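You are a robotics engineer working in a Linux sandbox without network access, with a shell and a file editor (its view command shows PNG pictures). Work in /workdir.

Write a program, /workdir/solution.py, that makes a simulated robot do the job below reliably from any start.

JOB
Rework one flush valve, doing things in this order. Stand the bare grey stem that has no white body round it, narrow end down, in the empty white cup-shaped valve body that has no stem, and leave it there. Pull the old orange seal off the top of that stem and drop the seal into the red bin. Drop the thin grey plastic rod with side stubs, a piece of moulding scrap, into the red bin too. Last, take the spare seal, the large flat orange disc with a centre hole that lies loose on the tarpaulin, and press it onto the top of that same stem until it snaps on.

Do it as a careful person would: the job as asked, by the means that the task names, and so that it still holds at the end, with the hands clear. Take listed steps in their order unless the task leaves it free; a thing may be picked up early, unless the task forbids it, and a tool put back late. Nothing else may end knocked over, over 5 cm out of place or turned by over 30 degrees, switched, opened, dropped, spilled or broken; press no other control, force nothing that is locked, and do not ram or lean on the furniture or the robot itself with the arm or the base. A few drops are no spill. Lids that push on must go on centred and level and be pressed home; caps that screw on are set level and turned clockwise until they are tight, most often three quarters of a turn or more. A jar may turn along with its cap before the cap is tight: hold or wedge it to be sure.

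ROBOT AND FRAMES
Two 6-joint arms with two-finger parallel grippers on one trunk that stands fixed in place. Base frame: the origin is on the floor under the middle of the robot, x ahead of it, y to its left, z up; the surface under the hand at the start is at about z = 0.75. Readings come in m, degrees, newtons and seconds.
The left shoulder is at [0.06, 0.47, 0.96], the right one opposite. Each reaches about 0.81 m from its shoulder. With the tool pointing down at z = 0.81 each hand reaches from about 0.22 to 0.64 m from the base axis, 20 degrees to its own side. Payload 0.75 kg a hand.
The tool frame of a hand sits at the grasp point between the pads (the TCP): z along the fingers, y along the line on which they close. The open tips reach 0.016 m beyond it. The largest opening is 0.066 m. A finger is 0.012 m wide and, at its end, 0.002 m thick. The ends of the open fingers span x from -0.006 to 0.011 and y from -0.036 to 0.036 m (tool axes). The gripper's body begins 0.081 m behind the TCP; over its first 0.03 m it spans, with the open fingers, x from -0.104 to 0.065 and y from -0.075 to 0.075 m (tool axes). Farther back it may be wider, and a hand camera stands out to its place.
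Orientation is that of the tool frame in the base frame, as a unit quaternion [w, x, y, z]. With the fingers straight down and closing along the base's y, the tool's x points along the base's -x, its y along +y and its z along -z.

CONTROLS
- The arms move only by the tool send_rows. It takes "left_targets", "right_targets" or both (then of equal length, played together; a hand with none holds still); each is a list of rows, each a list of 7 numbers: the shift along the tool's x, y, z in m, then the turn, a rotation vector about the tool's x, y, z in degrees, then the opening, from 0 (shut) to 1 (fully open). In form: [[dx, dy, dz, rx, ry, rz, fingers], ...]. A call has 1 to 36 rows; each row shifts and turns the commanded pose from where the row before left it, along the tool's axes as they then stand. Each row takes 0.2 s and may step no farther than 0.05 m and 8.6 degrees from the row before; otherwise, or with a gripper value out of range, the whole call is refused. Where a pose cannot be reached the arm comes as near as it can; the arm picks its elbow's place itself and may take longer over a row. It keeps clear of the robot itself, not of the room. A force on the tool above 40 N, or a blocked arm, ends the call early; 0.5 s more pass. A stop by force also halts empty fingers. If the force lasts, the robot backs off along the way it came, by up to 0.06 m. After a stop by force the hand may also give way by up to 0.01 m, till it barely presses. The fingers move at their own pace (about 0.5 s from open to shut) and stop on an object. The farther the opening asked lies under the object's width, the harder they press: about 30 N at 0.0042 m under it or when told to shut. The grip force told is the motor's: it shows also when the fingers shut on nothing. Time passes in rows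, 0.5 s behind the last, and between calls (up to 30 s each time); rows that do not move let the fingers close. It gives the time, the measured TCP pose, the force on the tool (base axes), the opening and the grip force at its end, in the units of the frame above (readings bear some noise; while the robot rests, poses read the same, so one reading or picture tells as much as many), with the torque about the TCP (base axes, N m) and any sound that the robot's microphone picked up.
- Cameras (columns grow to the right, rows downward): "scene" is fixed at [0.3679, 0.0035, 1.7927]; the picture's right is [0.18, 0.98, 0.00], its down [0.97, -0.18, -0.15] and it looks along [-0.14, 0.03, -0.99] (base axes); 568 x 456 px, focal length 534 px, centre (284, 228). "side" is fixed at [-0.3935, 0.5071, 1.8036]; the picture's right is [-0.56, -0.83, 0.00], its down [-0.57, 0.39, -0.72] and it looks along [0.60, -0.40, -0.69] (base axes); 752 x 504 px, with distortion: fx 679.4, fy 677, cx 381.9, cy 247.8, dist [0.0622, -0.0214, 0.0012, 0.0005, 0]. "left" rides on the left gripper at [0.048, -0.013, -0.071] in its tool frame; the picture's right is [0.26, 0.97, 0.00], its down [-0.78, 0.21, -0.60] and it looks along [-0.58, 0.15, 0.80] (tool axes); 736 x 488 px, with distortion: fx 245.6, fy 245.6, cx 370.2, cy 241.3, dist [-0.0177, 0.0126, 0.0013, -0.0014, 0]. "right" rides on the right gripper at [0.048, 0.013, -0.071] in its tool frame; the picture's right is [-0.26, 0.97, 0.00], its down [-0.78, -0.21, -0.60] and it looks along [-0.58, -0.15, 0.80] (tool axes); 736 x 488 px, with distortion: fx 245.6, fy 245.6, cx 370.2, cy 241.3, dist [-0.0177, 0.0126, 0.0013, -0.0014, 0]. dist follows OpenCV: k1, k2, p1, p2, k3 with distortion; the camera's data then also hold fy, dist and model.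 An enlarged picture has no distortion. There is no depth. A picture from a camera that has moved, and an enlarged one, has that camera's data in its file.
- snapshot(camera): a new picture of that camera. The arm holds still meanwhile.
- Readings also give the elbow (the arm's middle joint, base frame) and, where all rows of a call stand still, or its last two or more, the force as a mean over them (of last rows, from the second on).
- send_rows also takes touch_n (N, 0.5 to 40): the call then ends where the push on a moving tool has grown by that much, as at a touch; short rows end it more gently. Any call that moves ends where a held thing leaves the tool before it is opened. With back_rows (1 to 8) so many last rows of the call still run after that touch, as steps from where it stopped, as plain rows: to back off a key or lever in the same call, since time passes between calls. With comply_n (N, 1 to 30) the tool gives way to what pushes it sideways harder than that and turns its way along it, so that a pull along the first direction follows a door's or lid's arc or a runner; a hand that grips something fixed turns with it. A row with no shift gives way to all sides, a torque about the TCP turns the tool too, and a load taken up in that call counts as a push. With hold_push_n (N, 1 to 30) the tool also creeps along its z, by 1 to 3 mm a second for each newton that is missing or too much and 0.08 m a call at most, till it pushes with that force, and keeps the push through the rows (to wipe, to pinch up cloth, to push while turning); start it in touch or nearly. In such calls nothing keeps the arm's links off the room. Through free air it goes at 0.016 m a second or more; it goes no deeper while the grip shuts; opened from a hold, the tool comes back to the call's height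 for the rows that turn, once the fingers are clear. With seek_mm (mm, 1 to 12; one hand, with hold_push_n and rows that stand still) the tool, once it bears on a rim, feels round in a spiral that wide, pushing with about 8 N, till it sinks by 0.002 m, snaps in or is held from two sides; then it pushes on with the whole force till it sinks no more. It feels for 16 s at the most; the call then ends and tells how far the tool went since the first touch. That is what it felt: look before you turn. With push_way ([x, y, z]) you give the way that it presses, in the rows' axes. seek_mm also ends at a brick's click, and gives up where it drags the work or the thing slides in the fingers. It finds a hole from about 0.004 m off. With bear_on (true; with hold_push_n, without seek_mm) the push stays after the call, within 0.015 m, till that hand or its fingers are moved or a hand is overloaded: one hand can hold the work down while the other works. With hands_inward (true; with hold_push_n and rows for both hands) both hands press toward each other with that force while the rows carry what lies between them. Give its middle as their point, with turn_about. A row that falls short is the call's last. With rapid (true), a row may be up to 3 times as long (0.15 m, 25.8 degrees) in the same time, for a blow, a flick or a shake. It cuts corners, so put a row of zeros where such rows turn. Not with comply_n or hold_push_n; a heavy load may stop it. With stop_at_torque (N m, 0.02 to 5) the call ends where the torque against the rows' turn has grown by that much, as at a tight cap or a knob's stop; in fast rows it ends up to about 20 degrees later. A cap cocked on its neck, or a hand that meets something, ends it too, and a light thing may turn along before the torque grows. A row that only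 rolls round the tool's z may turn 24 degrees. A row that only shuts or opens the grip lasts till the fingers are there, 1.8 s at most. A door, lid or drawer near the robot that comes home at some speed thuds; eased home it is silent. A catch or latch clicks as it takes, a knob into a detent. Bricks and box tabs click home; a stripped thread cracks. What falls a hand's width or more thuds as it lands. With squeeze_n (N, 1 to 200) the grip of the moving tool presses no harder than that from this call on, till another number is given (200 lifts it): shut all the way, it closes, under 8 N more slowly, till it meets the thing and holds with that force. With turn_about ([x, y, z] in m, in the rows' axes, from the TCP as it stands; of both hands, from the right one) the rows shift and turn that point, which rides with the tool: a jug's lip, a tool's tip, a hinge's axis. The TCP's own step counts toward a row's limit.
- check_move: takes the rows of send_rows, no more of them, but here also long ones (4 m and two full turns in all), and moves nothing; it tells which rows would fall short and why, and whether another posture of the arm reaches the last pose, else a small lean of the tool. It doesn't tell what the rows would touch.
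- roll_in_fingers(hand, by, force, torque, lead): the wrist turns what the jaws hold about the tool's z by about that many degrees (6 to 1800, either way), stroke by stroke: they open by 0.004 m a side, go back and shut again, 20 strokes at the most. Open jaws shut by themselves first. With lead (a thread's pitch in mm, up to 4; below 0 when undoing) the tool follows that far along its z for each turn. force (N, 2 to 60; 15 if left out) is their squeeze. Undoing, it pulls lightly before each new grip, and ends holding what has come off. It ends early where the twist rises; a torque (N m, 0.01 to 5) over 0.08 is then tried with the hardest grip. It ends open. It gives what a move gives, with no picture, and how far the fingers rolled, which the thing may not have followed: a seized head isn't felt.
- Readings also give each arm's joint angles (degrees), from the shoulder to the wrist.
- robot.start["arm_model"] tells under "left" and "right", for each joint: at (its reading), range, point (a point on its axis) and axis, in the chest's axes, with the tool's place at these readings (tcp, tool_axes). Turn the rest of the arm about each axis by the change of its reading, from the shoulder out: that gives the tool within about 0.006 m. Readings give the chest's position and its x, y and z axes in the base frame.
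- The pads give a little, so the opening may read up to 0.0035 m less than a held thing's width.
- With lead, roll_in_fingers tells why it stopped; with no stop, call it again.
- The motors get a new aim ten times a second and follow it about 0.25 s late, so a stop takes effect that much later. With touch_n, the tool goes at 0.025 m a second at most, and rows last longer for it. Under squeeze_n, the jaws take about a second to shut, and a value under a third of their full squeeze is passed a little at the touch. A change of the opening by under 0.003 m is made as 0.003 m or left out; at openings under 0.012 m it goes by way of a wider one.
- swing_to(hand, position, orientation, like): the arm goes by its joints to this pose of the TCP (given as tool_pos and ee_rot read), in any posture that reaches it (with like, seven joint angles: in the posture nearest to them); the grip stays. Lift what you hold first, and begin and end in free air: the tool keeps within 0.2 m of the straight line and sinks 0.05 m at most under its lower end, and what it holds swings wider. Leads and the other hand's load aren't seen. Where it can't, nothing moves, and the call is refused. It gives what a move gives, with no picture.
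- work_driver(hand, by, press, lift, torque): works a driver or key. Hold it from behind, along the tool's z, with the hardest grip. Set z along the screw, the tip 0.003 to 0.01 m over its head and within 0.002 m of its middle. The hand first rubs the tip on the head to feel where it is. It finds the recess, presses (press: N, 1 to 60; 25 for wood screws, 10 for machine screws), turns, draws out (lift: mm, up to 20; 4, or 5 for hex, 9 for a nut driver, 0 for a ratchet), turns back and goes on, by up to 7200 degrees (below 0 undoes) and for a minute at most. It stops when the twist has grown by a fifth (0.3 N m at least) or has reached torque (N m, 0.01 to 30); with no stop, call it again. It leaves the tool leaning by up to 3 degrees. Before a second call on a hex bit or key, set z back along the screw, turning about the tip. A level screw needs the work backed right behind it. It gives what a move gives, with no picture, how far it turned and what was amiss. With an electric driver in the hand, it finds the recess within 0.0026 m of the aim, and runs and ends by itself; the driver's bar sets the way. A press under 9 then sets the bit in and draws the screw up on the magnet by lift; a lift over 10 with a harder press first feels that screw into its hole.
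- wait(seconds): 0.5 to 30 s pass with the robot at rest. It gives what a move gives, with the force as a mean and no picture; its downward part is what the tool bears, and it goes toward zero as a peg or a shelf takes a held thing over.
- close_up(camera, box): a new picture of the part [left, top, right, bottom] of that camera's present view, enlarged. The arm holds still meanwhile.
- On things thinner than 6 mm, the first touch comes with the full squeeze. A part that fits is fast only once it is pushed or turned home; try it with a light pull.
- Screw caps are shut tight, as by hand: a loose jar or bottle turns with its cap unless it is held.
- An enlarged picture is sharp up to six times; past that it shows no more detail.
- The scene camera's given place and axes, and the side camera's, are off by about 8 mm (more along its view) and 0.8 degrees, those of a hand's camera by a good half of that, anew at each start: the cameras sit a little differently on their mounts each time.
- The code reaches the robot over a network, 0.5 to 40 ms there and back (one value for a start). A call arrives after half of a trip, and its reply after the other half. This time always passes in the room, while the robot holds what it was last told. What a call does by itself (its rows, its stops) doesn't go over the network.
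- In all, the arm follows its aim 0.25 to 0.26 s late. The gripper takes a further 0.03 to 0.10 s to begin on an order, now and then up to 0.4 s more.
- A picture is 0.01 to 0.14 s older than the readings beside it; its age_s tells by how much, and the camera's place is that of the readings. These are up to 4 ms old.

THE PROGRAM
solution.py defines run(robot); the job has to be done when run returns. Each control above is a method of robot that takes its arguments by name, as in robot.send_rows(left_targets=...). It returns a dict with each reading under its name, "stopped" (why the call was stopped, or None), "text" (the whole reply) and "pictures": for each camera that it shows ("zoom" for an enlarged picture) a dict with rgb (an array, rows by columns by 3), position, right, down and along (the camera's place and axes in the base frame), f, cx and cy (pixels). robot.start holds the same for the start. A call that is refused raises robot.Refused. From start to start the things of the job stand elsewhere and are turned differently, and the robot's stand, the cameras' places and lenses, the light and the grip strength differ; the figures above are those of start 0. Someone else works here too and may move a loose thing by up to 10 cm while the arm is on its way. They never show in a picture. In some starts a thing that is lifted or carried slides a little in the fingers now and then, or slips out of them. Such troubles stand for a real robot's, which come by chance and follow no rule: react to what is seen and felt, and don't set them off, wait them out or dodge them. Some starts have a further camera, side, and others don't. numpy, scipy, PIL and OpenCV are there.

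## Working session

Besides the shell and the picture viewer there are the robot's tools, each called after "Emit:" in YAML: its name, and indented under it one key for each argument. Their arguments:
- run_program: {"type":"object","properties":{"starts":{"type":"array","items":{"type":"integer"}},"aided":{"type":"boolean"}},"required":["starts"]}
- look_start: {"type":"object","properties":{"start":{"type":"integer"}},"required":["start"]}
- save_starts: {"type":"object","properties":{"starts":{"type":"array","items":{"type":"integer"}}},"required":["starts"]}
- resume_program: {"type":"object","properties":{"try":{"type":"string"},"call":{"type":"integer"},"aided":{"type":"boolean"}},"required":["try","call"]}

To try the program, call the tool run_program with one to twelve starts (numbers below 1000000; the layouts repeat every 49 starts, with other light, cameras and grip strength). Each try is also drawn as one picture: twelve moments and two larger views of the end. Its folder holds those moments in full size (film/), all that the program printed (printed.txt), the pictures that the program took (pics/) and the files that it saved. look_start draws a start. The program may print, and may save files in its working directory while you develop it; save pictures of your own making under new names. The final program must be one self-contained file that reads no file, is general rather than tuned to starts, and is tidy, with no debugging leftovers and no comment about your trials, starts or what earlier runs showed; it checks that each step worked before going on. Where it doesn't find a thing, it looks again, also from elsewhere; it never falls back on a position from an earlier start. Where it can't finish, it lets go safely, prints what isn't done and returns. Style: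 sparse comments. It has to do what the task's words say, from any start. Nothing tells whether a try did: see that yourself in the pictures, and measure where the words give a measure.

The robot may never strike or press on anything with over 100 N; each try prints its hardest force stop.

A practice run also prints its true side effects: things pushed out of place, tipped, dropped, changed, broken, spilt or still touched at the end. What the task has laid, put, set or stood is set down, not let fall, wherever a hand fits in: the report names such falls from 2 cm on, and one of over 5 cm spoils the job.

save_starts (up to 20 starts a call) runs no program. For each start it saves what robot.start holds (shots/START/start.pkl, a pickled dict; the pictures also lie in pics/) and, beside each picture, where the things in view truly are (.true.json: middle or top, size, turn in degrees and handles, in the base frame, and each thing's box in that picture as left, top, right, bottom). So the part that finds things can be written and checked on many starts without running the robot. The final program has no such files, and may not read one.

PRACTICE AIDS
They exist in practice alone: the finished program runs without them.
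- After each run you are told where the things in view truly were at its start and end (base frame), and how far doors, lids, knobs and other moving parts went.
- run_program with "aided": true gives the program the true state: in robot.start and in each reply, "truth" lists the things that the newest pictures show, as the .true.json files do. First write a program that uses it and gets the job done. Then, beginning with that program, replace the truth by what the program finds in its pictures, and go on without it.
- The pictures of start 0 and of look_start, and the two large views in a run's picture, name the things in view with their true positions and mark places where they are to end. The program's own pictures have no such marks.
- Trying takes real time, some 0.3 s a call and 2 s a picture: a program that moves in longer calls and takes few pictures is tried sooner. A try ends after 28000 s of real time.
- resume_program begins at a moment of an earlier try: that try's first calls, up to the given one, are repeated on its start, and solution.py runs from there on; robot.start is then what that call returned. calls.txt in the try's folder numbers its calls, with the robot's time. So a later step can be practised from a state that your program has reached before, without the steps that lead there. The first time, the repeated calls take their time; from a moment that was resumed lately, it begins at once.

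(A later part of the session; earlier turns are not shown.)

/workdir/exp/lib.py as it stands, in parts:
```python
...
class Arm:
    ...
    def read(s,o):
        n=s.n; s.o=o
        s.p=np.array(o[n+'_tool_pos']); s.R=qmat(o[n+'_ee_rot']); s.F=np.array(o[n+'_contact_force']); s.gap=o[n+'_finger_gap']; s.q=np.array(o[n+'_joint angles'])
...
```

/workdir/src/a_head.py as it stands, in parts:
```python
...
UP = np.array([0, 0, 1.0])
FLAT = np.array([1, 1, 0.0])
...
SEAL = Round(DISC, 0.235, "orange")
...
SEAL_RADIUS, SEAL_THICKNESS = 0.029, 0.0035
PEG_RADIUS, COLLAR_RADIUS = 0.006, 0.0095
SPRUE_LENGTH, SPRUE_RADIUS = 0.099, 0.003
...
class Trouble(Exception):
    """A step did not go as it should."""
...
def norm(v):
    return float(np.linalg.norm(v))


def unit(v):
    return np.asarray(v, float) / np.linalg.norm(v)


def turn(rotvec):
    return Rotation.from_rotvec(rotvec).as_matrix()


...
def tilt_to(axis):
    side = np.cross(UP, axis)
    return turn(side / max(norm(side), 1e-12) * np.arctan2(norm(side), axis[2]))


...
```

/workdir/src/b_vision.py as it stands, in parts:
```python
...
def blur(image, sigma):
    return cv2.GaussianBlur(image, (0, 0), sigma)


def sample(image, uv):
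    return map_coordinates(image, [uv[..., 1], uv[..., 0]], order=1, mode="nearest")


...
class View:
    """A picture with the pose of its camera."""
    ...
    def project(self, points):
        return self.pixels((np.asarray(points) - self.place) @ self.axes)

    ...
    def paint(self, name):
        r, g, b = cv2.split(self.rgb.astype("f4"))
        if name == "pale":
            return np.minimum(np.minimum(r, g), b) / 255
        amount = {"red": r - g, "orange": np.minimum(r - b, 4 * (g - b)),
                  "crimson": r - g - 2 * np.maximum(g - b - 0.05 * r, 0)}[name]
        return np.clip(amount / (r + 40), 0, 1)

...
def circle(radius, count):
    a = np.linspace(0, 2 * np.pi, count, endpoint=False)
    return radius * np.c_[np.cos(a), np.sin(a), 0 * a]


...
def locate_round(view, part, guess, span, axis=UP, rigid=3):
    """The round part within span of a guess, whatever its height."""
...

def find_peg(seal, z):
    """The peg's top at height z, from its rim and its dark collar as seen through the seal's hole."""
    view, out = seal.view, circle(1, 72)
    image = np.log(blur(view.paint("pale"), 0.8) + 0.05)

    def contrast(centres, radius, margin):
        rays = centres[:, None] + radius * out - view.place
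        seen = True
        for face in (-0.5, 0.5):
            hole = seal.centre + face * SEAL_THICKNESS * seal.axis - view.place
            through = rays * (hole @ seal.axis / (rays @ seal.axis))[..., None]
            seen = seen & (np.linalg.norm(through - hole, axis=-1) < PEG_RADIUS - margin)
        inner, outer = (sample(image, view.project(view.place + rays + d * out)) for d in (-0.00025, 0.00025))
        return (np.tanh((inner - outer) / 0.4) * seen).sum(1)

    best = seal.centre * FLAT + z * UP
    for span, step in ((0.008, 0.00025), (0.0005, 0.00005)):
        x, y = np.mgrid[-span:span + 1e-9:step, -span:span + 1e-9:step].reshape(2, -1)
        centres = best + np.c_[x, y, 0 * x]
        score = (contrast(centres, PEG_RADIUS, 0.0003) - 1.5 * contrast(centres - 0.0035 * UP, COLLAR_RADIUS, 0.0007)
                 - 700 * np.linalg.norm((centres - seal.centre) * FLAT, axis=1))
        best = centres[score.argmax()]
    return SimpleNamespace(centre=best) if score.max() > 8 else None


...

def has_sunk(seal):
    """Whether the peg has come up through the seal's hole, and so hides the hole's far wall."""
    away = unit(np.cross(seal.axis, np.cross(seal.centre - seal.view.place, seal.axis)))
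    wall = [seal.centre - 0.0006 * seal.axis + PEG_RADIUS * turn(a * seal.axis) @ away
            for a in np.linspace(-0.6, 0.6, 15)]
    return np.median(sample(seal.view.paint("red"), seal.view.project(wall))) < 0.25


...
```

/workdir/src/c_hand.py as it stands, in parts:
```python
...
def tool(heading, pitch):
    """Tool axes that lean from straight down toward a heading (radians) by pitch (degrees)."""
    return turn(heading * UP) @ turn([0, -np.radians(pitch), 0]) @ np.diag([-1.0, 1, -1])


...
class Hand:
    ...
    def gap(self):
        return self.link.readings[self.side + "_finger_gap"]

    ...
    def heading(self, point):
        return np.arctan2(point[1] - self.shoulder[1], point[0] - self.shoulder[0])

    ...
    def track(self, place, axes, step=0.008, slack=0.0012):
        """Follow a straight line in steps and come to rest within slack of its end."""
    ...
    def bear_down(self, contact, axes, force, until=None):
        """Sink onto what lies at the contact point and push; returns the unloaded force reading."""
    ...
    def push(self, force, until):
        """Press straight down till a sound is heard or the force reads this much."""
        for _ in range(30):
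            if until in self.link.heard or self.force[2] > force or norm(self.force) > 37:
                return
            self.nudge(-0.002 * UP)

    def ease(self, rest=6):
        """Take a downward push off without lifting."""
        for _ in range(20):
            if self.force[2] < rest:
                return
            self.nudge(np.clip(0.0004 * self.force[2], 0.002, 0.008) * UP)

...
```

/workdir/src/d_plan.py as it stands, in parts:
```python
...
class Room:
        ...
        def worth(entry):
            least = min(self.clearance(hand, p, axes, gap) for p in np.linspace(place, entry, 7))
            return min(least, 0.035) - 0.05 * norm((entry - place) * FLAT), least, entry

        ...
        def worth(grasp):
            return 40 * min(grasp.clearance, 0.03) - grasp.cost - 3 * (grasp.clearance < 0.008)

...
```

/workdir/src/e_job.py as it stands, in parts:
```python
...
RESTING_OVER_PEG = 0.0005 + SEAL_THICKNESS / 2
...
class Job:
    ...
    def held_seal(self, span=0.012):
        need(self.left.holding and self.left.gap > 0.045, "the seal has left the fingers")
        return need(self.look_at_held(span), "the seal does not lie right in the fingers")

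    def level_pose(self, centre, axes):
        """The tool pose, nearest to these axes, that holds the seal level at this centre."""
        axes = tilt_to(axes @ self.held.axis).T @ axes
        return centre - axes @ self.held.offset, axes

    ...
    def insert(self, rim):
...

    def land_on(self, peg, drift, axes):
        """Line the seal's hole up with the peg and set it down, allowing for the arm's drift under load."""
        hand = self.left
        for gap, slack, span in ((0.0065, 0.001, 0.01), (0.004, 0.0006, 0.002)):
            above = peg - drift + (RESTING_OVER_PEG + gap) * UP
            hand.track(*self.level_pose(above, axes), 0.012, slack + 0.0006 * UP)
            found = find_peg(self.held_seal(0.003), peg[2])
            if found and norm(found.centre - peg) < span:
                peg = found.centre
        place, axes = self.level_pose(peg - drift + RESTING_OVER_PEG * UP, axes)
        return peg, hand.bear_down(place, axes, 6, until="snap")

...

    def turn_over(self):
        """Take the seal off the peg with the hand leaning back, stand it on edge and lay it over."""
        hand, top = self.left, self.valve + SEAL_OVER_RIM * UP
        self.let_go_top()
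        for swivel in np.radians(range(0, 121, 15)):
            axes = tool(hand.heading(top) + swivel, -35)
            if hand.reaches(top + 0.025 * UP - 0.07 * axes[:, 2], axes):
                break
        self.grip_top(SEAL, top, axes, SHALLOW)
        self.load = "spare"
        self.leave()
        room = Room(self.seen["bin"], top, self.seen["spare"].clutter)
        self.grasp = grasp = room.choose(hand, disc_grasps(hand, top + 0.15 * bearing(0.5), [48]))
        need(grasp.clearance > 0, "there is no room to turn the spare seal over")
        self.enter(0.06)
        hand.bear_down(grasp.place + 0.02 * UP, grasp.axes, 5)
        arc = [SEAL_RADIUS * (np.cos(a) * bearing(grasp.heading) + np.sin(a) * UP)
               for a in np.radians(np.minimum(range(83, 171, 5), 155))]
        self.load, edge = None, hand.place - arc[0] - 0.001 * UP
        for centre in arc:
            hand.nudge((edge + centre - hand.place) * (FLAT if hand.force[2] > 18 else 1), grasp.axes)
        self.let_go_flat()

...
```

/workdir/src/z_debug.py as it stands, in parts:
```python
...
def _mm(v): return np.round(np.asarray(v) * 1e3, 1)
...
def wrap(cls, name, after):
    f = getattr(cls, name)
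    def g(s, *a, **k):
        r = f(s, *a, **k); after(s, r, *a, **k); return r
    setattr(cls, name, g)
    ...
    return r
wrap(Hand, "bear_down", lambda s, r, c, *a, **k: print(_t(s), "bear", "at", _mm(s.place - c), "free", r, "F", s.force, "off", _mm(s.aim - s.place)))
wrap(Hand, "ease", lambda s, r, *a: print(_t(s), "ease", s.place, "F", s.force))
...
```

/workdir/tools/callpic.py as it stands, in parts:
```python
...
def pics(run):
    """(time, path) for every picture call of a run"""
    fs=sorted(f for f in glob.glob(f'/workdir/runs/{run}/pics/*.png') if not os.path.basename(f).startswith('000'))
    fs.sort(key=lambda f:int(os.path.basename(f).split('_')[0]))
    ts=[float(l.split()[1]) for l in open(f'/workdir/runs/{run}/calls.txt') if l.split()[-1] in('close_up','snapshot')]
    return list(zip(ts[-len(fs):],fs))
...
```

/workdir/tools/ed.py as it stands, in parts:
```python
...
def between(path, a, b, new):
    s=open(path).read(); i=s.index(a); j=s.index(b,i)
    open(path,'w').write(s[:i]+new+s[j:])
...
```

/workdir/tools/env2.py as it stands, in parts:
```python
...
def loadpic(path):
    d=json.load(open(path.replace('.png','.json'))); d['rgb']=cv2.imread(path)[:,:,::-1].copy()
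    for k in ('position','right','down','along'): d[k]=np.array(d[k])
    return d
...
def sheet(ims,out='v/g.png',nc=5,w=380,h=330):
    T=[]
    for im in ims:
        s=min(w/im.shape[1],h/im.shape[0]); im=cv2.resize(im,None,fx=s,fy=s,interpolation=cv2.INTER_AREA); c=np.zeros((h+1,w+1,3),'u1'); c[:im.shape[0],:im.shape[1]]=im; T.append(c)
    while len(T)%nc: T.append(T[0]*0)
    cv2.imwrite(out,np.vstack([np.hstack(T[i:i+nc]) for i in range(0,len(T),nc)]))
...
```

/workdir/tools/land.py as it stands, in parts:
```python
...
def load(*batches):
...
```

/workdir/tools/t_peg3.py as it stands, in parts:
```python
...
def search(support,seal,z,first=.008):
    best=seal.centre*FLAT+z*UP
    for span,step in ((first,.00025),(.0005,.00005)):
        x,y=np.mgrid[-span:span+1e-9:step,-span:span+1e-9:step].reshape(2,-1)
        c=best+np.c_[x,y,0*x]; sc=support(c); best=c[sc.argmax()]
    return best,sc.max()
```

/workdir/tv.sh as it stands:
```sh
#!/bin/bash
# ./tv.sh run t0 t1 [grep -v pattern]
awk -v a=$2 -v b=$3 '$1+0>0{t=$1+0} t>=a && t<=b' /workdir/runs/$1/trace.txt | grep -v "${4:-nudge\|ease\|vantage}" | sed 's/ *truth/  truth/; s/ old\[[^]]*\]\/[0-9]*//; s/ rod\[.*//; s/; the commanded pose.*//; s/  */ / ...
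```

```bash
cd /workdir && cat > tools/pegset.py <<'E'
import sys; sys.path.insert(0,'/workdir')
from tools.env2 import *
from tools.callpic import pics
import re
from multiprocessing import Pool
vec=lambda s:np.array(s.split(),float)
def items(d):
    run=d.split('/')[-1]; L=open(d+'/trace.txt').read().split('== bin_sprue')[-1].split('\n')
    out=[];prev='';grip=0;P=[p for p in pics(run) if 'zoom' in p[1]]
    for i,l in enumerate(L):
        if 'fingers 0' in l: grip+=1
        m=re.search(r'^\s*([\d.]+) L locate SEAL \[([^\]]*)\]',l)
        if m and (prev.split()[2:3]==['bear'] or L[i+1].lstrip().startswith('peg')):
            t=float(m.group(1)); nx=L[i+1].strip()
            g=re.search(r'peg \[([^\]]*)\]',nx)
            f=min(P,key=lambda p:abs(p[0]-t))[1]
            out.append(dict(run=run,t=t,seal=vec(m.group(2)),file=f,grip=grip,kind='sunk' if nx=='sunk' else 'land' if ' bear ' in prev else 'hover',old=vec(g.group(1))/1e3 if g else None))
        if not l.lstrip().startswith(('peg','sunk')): prev=l
    return [o for o in out if o['seal'][2]>0.97]
def one(o):
    v=View(loadpic(o['file']))
    s=locate_round(v,SEAL,o['seal'],0.012,UP,0)
    if not s or s.fit<0.6: return None
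    T=tilt_to(s.axis).T; v.axes=T@v.axes; v.place=o['seal']+T@(v.place-s.centre)
    uv=v.project(o['seal']+circle(0.0125,24)); lo=np.maximum(uv.min(0).astype(int),0); hi=uv.max(0).astype(int)
    v.rgb=v.rgb[lo[1]:hi[1],lo[0]:hi[0]].copy(); v.middle=v.middle-lo; v.size=np.array(v.rgb.shape[1::-1])
    return dict(o,view=vars(v))
if __name__=='__main__':
    I=sum((items(d) for b in sys.argv[1:] for d in sorted(glob.glob(f'/workdir/runs/{b}_*'))),[])
    O=[o for o in Pool(4).map(one,I) if o]
    pickle.dump(O,open('/workdir/v/pegset.pkl','wb')); print(len(I),len(O),len({o['run'][4:] for o in O}))
E
timeout 560 python3 tools/pegset.py 064 065 072 073 074; cat > tools/pegenv.py <<'E'
from tools.env2 import *
O=pickle.load(open('/workdir/v/pegset.pkl','rb'))
for o in O:
    v=View.__new__(View); vars(v).update(o['view']); o['s']=SimpleNamespace(centre=o['seal'],axis=UP,view=v)
for o in O:
    same=[q for q in O if q['run']==o['run'] and q['grip']==o['grip']]
    land=[q['seal'][2] for q in same if q['kind']=='land']; sunk=[q for q in same if q['kind']=='sunk']
    o['z']=(np.median(land) if land else sunk[0]['seal'][2]+0.0033 if sunk else 0.989)-RESTING_OVER_PEG
    if o['kind']=='land': o['z']=o['seal'][2]-RESTING_OVER_PEG
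    o['final']=sunk[0]['seal'] if sunk else None
def tile(o,*pegs,n=130,gain=True):
    s=o['s'];v=s.view; uv=v.project(s.centre+circle(0.0075,24)); c=uv.mean(0); r=np.ptp(uv[:,0])/2
    M=np.array([[n/2/r,0,n/2-c[0]*n/2/r],[0,n/2/r,n/2-c[1]*n/2/r]])
    im=cv2.warpAffine(v.rgb[:,:,::-1],M,(n,n),flags=cv2.INTER_CUBIC); im=(255*(im/255.)**0.55).astype('u1')
    for p,col in zip(pegs,((0,255,0),(255,80,0),(255,0,255))):
        if p is None: continue
        for rad,dz in ((PEG_RADIUS,0),(COLLAR_RADIUS,-0.0035)):
            for u in v.project(p*FLAT+(o['z']+dz)*UP+circle(rad,30))@M[:,:2].T+M[:,2]: cv2.circle(im,(int(u[0]),int(u[1])),1,col,-1)
    return im
E
python3 - <<'E'
from tools.pegenv import *
seen={}
for o in O:
    if o['kind']!='sunk': seen.setdefault(o['run'][4:],[]).append(o)
ims=[]
for k,L in seen.items():
    H=[o for o in L if o['kind']=='hover']; 
    for o in (H[0],H[1]): 
        im=tile(o,n=104); cv2.putText(im,k[-4:],(1,10),0,0.35,(255,255,255)); ims.append(im)
sheet(ims[:108],'v/g.png',nc=12,w=104,h=104)
E
```

```text
602 602 52
```

View /workdir/v/g.png

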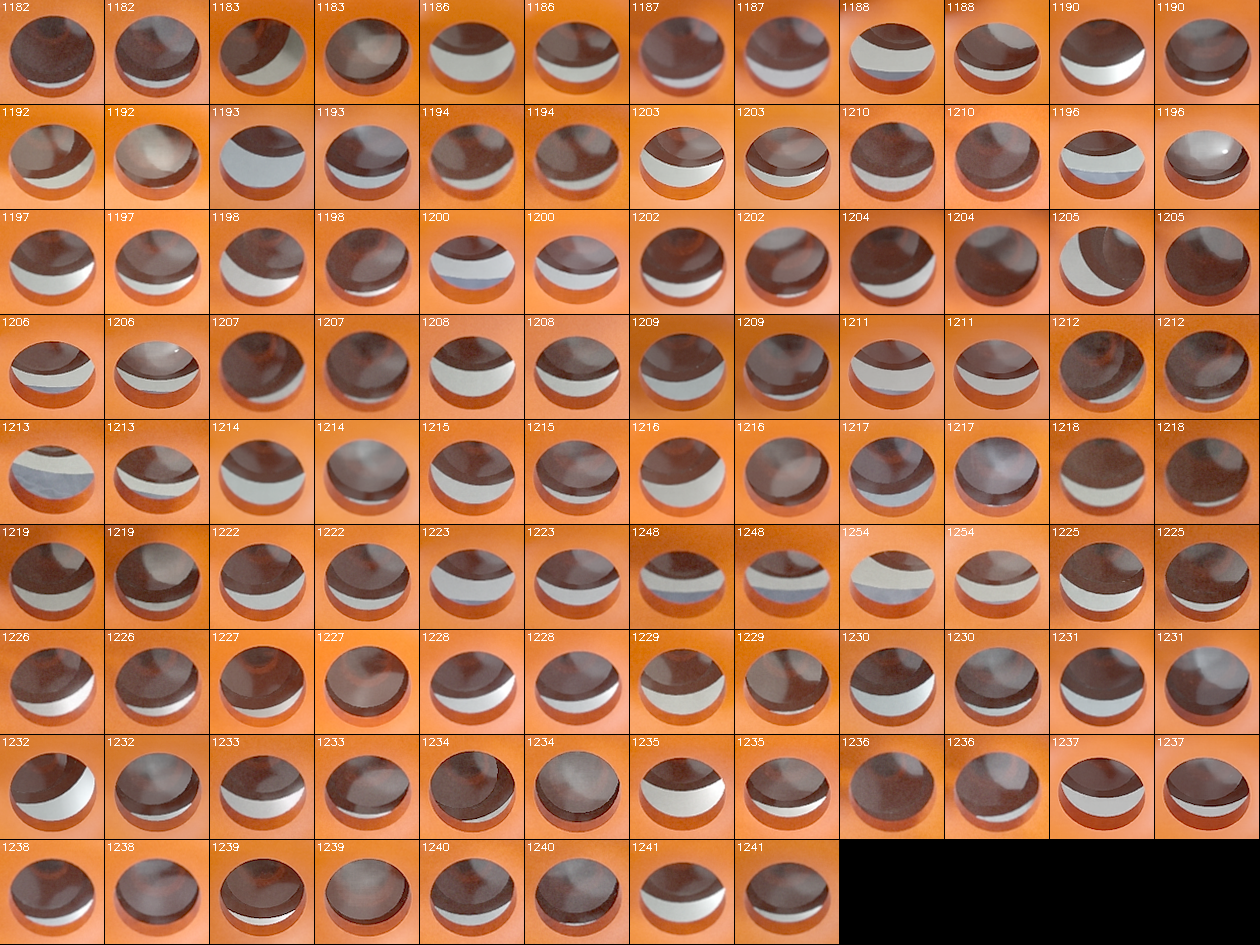

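```bash
cd /workdir && cat > /tmp/peg2.py <<'E'
def circle_under(seal, z, radius, span, worth):
    """The best level circle at height z as seen through the seal's hole, by the shades in and outside it."""
    view, out = seal.view, circle(1, int(radius / 0.00008))
    image = np.log(blur(view.paint("pale"), 0.8) + 0.05)

    def scores(centres):
        rays = centres[:, None] + radius * out - view.place
        seen = True
        for face in (-0.5, 0.5):
            hole = seal.centre + face * SEAL_THICKNESS * seal.axis - view.place
            through = rays * (hole @ seal.axis / (rays @ seal.axis))[..., None]
            seen = seen & (np.linalg.norm(through - hole, axis=-1) < PEG_RADIUS - 0.0005)
        inner, outer = (sample(image, view.project(view.place + rays + d * out)) for d in (-0.00025, 0.00025))
        return (worth(inner, outer) * seen).sum(1)

    best = seal.centre * FLAT + z * UP
    for span, step in ((span, 0.00025), (0.0005, 0.00005)):
        x, y = np.mgrid[-span:span + 1e-9:step, -span:span + 1e-9:step].reshape(2, -1)
        centres = best + np.c_[x, y, 0 * x]
        score = scores(centres)
        best = centres[score.argmax()]
    return best, score.max()
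E
cat > /tmp/ev.py <<'E'
import sys; sys.path.insert(0,'/workdir')
from tools.pegenv import *
exec(open('/tmp/peg2.py').read())
from multiprocessing import Pool
def one(i):
    o=O[i]
    if o['kind']!='hover': return None
    return circle_under(o['s'],o['z']-0.0035,COLLAR_RADIUS,0.01,lambda a,b:np.clip(b-a-0.3,-0.3,1.0))
if __name__=='__main__':
    R=Pool(4).map(one,range(len(O))); pickle.dump(R,open('/tmp/hov.pkl','wb'))
E
timeout 560 python3 /tmp/ev.py; python3 - <<'E'
from tools.pegenv import *
R=pickle.load(open('/tmp/hov.pkl','rb'))
rows=[]
for o,r in zip(O,R):
    if r is None: continue
    same=[q[0] for p,q in zip(O,R) if q and p['run']==o['run'] and p['grip']==o['grip'] and q[1]>12 and p is not o and abs(p['t']-o['t'])<45]
    if not same: continue
    ref=np.median(same,0); away=unit((o['seal']-o['s'].view.place)*FLAT); side=np.cross(UP,away)
    d=r[0]-ref; e=(o['seal']+o['old']-ref) if o['old'] is not None else d*np.nan
    f=(o['final']-r[0]) if o['final'] is not None else d*np.nan
    rows.append([r[1],1e3*d@away,1e3*d@side,1e3*e@away,1e3*e@side,1e3*f@away,1e3*f@side])
A=np.array(rows)
for lo,hi in ((-9,3),(3,6),(6,9),(9,12),(12,16),(16,20),(20,40)):
    B=A[(A[:,0]>lo)&(A[:,0]<=hi)]
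    if len(B): print(lo,hi,len(B),'new mad',np.median(abs(B[:,1:3]),0).round(2),'gross',(np.hypot(B[:,1],B[:,2])>2.5).sum(),'| old mad',np.nanmedian(abs(B[:,3:5]),0).round(2),'gross',(np.hypot(B[:,3],B[:,4])>2.5).sum(),'| final-new',np.nanmedian(B[:,5:7],0).round(2))
E
```

```text
-9 3 81 new mad [ 6.62 12.76] gross 73 | old mad [0.72 0.26] gross 14 | final-new [ 6.51 12.42]
3 6 12 new mad [0.3  0.47] gross 4 | old mad [0.5  0.33] gross 0 | final-new [ 1.26 -0.72]
6 9 24 new mad [0.25 0.15] gross 0 | old mad [0.59 0.28] gross 4 | final-new [1.23 0.  ]
9 12 16 new mad [0.31 0.21] gross 0 | old mad [0.98 0.29] gross 1 | final-new [ 0.91 -0.29]
12 16 36 new mad [0.21 0.18] gross 0 | old mad [0.56 0.18] gross 0 | final-new [ 1.64 -0.19]
16 20 56 new mad [0.21 0.17] gross 0 | old mad [0.46 0.21] gross 1 | final-new [ 1.1 -0.2]
20 40 90 new mad [0.19 0.17] gross 0 | old mad [0.39 0.17] gross 0 | final-new [ 1.14 -0.16]
```

```bash
cd /workdir && cat > /tmp/ev2.py <<'E'
import sys; sys.path.insert(0,'/workdir')
from tools.pegenv import *
exec(open('/tmp/peg2.py').read())
from multiprocessing import Pool
def one(i):
    o=O[i]
    if o['kind']!='land': return None
    s=o['s']; v=s.view
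    image=np.log(blur(v.paint("pale"),0.8)+0.05)
    out=[circle_under(s,o['z'],PEG_RADIUS,0.003,lambda a,b:np.tanh((a-b)/0.4))]
    ring=sample(image,v.project(s.centre-SEAL_THICKNESS/2*UP+circle(0.0055,72)))
    for w in (0.4,0.7):
        dark=ring.min()
        out.append(circle_under(s,o['z'],PEG_RADIUS,0.003,lambda a,b:np.clip(a-b,0,0.4)/0.4*np.clip(1.3-(b-dark)/w,0,1)))
    out.append(circle_under(s,o['z'],PEG_RADIUS,0.003,lambda a,b:np.clip(a-b-0.1,-0.1,0.3)/0.3))
    return out
if __name__=='__main__':
    R=Pool(4).map(one,range(len(O))); pickle.dump(R,open('/tmp/lnd.pkl','wb'))
E
timeout 560 python3 /tmp/ev2.py; python3 - <<'E'
from tools.pegenv import *
H=pickle.load(open('/tmp/hov.pkl','rb'));R=pickle.load(open('/tmp/lnd.pkl','rb'))
rows=[];ims=[];sunk=[]
for o,r in zip(O,R):
    same=[(o['t']-p['t'],q[0]) for p,q in zip(O,H) if q and p['run']==o['run'] and q[1]>7 and 0<o['t']-p['t']<30]
    if not same or o['kind']=='hover': continue
    ref=min(same,key=lambda x:x[0])[1]; away=unit((o['seal']-o['s'].view.place)*FLAT); M=1e3*np.array([away,np.cross(UP,away)])
    if o['kind']=='sunk': sunk.append(M@(o['seal']-ref)); continue
    rows.append([M@(o['seal']-ref)]+[M@(o['seal']-c) for c,_ in r])
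A=np.array(rows); A=A[np.linalg.norm(A[:,0],axis=1)<4]; S=np.array(sunk)
print('sunk: seal-collar',len(S),np.median(S,0).round(2),S.std(0).round(2),np.percentile(S[:,0],[10,25,75,90]).round(1))
print('missed: seal-collar',len(A),np.median(A[:,0],0).round(2),A[:,0].std(0).round(2),np.percentile(A[:,0,0],[10,25,75,90]).round(1))
for k in range(1,5):
    d=A[:,k]-A[:,0]; m=np.median(d,0); print(k,'median',m.round(2),'mad',np.median(abs(d-m),0).round(2),'gross',(np.linalg.norm(d-m,axis=1)>1.8).sum(),'corr',[np.corrcoef(A[:,k,j],A[:,0,j])[0,1].round(2) for j in (0,1)])
for o,r in zip(O,R):
    if r and o['run'] in('074_start1236','072_start1218','073_start1218','074_start1233','074_start1241') and len(ims)<32: ims.append(tile(o,r[0][0],r[2][0],n=156))
sheet(ims,'v/g.png',nc=8,w=156,h=156)
E
```

```text
sunk: seal-collar 54 [ 0.89 -0.12] [0.8  0.53] [0.  0.4 1.5 1.7]
missed: seal-collar 138 [ 1.57 -0.18] [1.2 0.8] [-0.1  0.7  2.3  3.2]
1 median [-0.24  0.09] mad [0.5  0.39] gross 21 corr [np.float64(0.6), np.float64(0.49)]
2 median [-0.75  0.09] mad [0.49 0.38] gross 10 corr [np.float64(0.76), np.float64(0.66)]
3 median [-0.61  0.12] mad [0.46 0.38] gross 7 corr [np.float64(0.77), np.float64(0.68)]
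4 median [-0.24  0.12] mad [0.52 0.42] gross 22 corr [np.float64(0.6), np.float64(0.45)]
```

View /workdir/v/g.png

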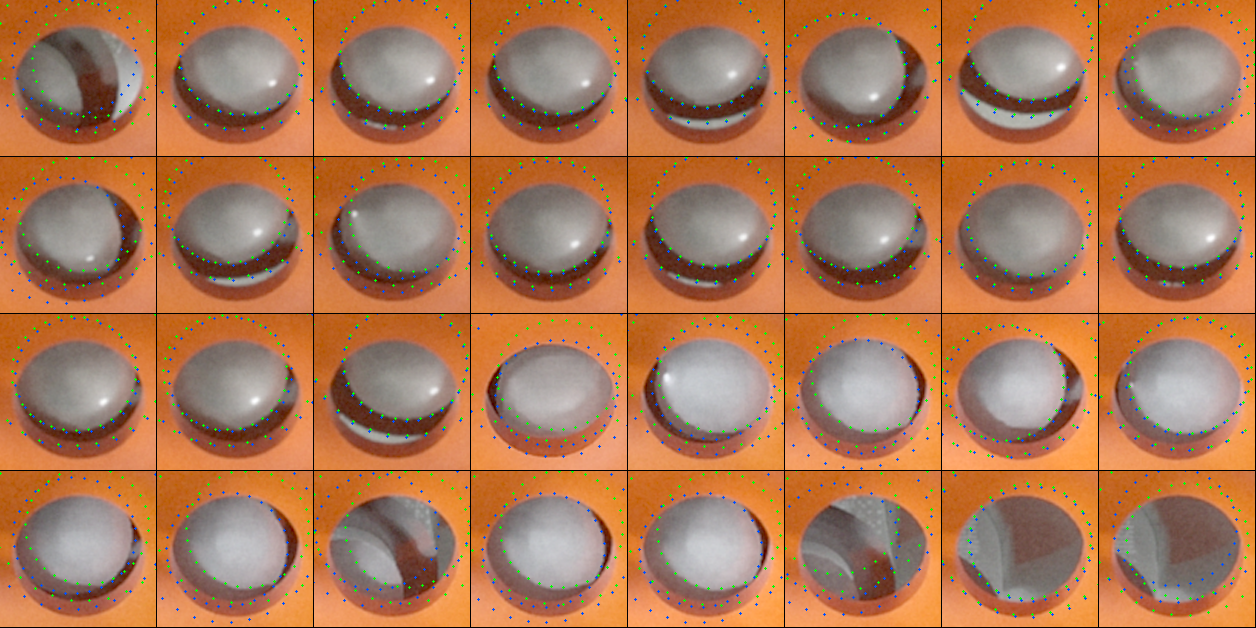

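```bash
cd /workdir && python3 - <<'E'
from tools.ed import *
between(V,"def find_peg(seal, z):","def has_sunk(seal):",'''def shades(view):
    return np.log(blur(view.paint("pale"), 0.8) + 0.05)


def circle_under(seal, z, radius, span, worth):
    """The level circle at height z that best fits an edge seen through the seal's hole, and its score."""
    view, image, out = seal.view, shades(seal.view), circle(1, int(radius / 0.00008))

    def scores(centres):
        rays = centres[:, None] + radius * out - view.place
        seen = True
        for face in (-0.5, 0.5):
            hole = seal.centre + face * SEAL_THICKNESS * seal.axis - view.place
            through = rays * (hole @ seal.axis / (rays @ seal.axis))[..., None]
            seen = seen & (np.linalg.norm(through - hole, axis=-1) < PEG_RADIUS - 0.0005)
        inner, outer = (sample(image, view.project(view.place + rays + d * out)) for d in (-0.00025, 0.00025))
        return (worth(inner, outer) * seen).sum(1)

    best = seal.centre * FLAT + z * UP
    for reach, step in ((span, 0.00025), (0.0005, 0.00005)):
        x, y = np.mgrid[-reach:reach + 1e-9:step, -reach:reach + 1e-9:step].reshape(2, -1)
        centres = best + np.c_[x, y, 0 * x]
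        score = scores(centres)
        best = centres[score.argmax()]
    return best, score.max()


def find_peg(seal, z):
    """The peg's top at height z, from the edge of its shaded collar against the lit flange."""
    centre, score = circle_under(seal, z - COLLAR_DEPTH, COLLAR_RADIUS, 0.01,
                                 lambda inner, outer: np.clip(outer - inner - 0.3, -0.3, 1))
    return SimpleNamespace(centre=centre + COLLAR_DEPTH * UP) if score > 6 else None


def off_peg(seal, z):
    """How far a seal that rests on the peg lies off its middle.

    The gap beside the peg is darker than any shadow on it. A peg just beyond the hole shows no gap."""
    hole = seal.view.project(seal.centre - SEAL_THICKNESS / 2 * seal.axis + circle(PEG_RADIUS - 0.0005, 72))
    darkest = sample(shades(seal.view), hole).min()
    centre, _ = circle_under(seal, z, PEG_RADIUS, 0.003, lambda inner, outer:
                             np.clip(inner - outer, 0, 0.4) * np.clip(0.9 + darkest - outer, 0, 0.7))
    miss = (seal.centre - centre) * FLAT
    return miss if norm(miss) > 0.0005 else 0.001 * unit((seal.view.place - seal.centre) * FLAT)


''')
sub(A,"PEG_RADIUS, COLLAR_RADIUS = 0.006, 0.0095","PEG_RADIUS, COLLAR_RADIUS, COLLAR_DEPTH = 0.006, 0.0095, 0.0035")
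between(J,"    def land_on(self, peg, drift, axes):","    def turn_over(self):",'''    def look_through(self, peg, shift, axes, slack):
        """The peg as seen through the hole of the seal, which is held this far from resting on it."""
        self.left.track(*self.level_pose(peg + RESTING_OVER_PEG * UP + shift, axes), 0.012, slack + 0.0006 * UP)
        return find_peg(self.held_seal(0.003), peg[2])

    def sight_peg(self, peg, axes):
        """Bring the far edge of the peg's collar into the hole, till two sightings agree."""
        ray = self.level_pose(peg, axes)[1] @ (self.held.offset - self.left.mount.place)
        past, search = max(0.001, 0.0085 + 0.012 * norm(ray * FLAT) / ray[2]), 0
        for k in range(7):
            found = self.look_through(peg, (past + search) * unit(ray * FLAT) + 0.006 * UP, axes, 0.001)
            if found and norm(found.centre - peg) < 0.002:
                return found.centre
            peg, search = (found.centre, 0) if found else (peg, 0.005 * (-1) ** k)
        raise Trouble("the peg is not seen under the seal")

    def press_on(self, peg):
        """Land the seal till it sinks onto the peg, then press; False if it is upside down."""
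        hand = self.left
        axes, drift, refusals = tool(hand.heading(peg), 0), np.zeros(3), 0
        for _ in range(20):
            peg = self.sight_peg(peg, axes)
            found = self.look_through(peg, 0.004 * UP - drift, axes, 0.0006)
            peg = found.centre if found and norm(found.centre - peg) < 0.002 else peg
            free = hand.bear_down(*self.level_pose(peg - drift + RESTING_OVER_PEG * UP, axes), 6, until="snap")
            seal = self.held_seal(0.003)
            if has_sunk(seal):
                hand.push(free + 27 + 3 * refusals, "snap")
            else:
                peg = peg * FLAT + (seal.centre[2] - RESTING_OVER_PEG) * UP
                drift = np.clip(drift + 0.4 * off_peg(seal, peg[2]), -0.0015, 0.0015)
            hand.ease()
            if "snap" in self.link.heard:
                return True
            refusals += has_sunk(seal) and has_sunk(self.held_seal(0.003))
            if refusals > (0 if self.fell else 3):
                return False
        raise Trouble("the spare seal does not snap on")

''')
sub(Z,'''wrap(Hand, "bear_down"''','''_op = off_peg
def off_peg(seal, z):
    r = _op(seal, z); print("          miss", _mm(r))
    return r
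wrap(Hand, "bear_down"''')
E
python3 - <<'E'
from tools.pegenv import *
H=pickle.load(open('/tmp/hov.pkl','rb'))
best={}
for o,q in zip(O,H):
    if q and q[1]>6:
        s=o['s'];v=s.view; away=unit((s.centre-v.place)*FLAT); im=shades(v)
        a,b=(sample(im,v.project([q[0]+(COLLAR_RADIUS+d)*(turn(t*UP)@away) for t in (-.15,0,.15)])) for d in (-0.00025,0.00025))
        best.setdefault(o['run'][-4:],[]).append(np.median(b-a))
print(len(best),sorted((round(float(np.median(v)),2),k) for k,v in best.items())[:8])
E
./tv.sh 074_start1236 1008 1140 "vantage\|ease\|nudge\|track\|locate SEAL" | cut -c1-110 | head -40
```

```text
52 [(0.46, '1204'), (0.53, '1234'), (0.57, '1236'), (0.85, '1183'), (0.89, '1207'), (0.9, '1202'), (0.95, '1200'), (0.97, '1212')]
 peg [-0.5 5.3 -8.2]
 peg [ 1.5 -7.4 -6.8]
1021.6 L bear at [ 0.5 0.2 -0. ] free 4 F [ 1.7 -1.4 10.5] off [-2.3 -0.1 -5.9]
 peg [ 1.1 -6.9 -2.2]
1024.8 TEXT call 1313 stopped in row 1 (left hand): the held thing left the tool
Trouble: the left arm was stopped: stopped in row 1 (left hand): the held thing left the tool
1027.5 L fingers 1 0.066 [0.3498 0.2169 1.062 ] F [-2. 1.1 -7.2]
1027.5 L recovered at call 1315 load None
1029.0 L glance spare[0.3462 0.2153 0.986 ]
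1040.3 L fingers 0 0.0559 [0.3478 0.2118 0.9932] F [-1.8 0.5 4.3]
1049.2 L locate FLANGE [0.349 0.2164 0.9611] d [ 2.8 1.1 -1.9] n [0.7 1.3] fit 0.88
1052.2 L locate FLANGE [0.3505 0.2168 0.961 ] d [ 1.5 0.4 -0.2] n [0.3 0. ] fit 0.80
1054.5 L locate FLANGE [0.35 0.222 0.9617] d [-0.5 5.2 0.7] n [0. 0.] fit 0.69
1057.6 TEXT call 1356 heard: thud
 peg [-1.6 3.1 -8.9]
 peg [-2.5 4. -6.3]
Trouble: nothing was felt under the hand.
1081.4 L recovered at call 1389 load spare
Trouble: nothing was felt under the hand.
1107.5 L recovered at call 1423 load spare
Trouble: nothing was felt under the hand.
1131.8 L recovered at call 1455 load spare
Trouble: nothing was felt under the hand.
```

```bash
cd /workdir && wc -l src/*.py && cat mk.sh && cat tools/tally.sh && cat tv.sh && ls runs | tail -15
```

```text
   76 src/a_head.py
  386 src/b_vision.py
  254 src/c_hand.py
  176 src/d_plan.py
  751 src/e_job.py
  123 src/z_debug.py
 1766 total
#!/bin/bash
# ./mk.sh [final|truth|trace] [extra.py]
cd /workdir
cat src/[a-y]_*.py > solution.py
if [ "$1" != final ]; then
  [ "$1" = truth ] && echo "DEBUG_TRUTH = True" >> solution.py || echo "DEBUG_TRUTH = False" >> solution.py
  [ -n "$2" ] && cat $2 >> solution.py
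  cat src/z_debug.py >> solution.py
fi
python3 -m py_compile solution.py
#!/bin/bash
# tools/tally.sh NNN : troubles and landings for each start of a batch
cd /workdir
for d in runs/$1_start*; do echo "${d#runs/} landings $(awk '/== bin_sprue/{f=1} f&&/ bear /{n++} END{print n-1}' $d/trace.txt) $(grep -h Trouble $d/trace.txt | cut -c1-90 | tr '\n' ' ')"; done
#!/bin/bash
# ./tv.sh run t0 t1 [grep -v pattern]
awk -v a=$2 -v b=$3 '$1+0>0{t=$1+0} t>=a && t<=b' /workdir/runs/$1/trace.txt | grep -v "${4:-nudge\|ease\|vantage}" | sed 's/ *truth/  truth/; s/ old\[[^]]*\]\/[0-9]*//; s/ rod\[.*//; s/; the commanded pose.*//; s/  */ /g' | cut -c1-150
073_start1230
073_start1231
073_start1232
074_start1200
074_start1218
074_start1231
074_start1233
074_start1234
074_start1235
074_start1236
074_start1237
074_start1238
074_start1239
074_start1240
074_start1241
```

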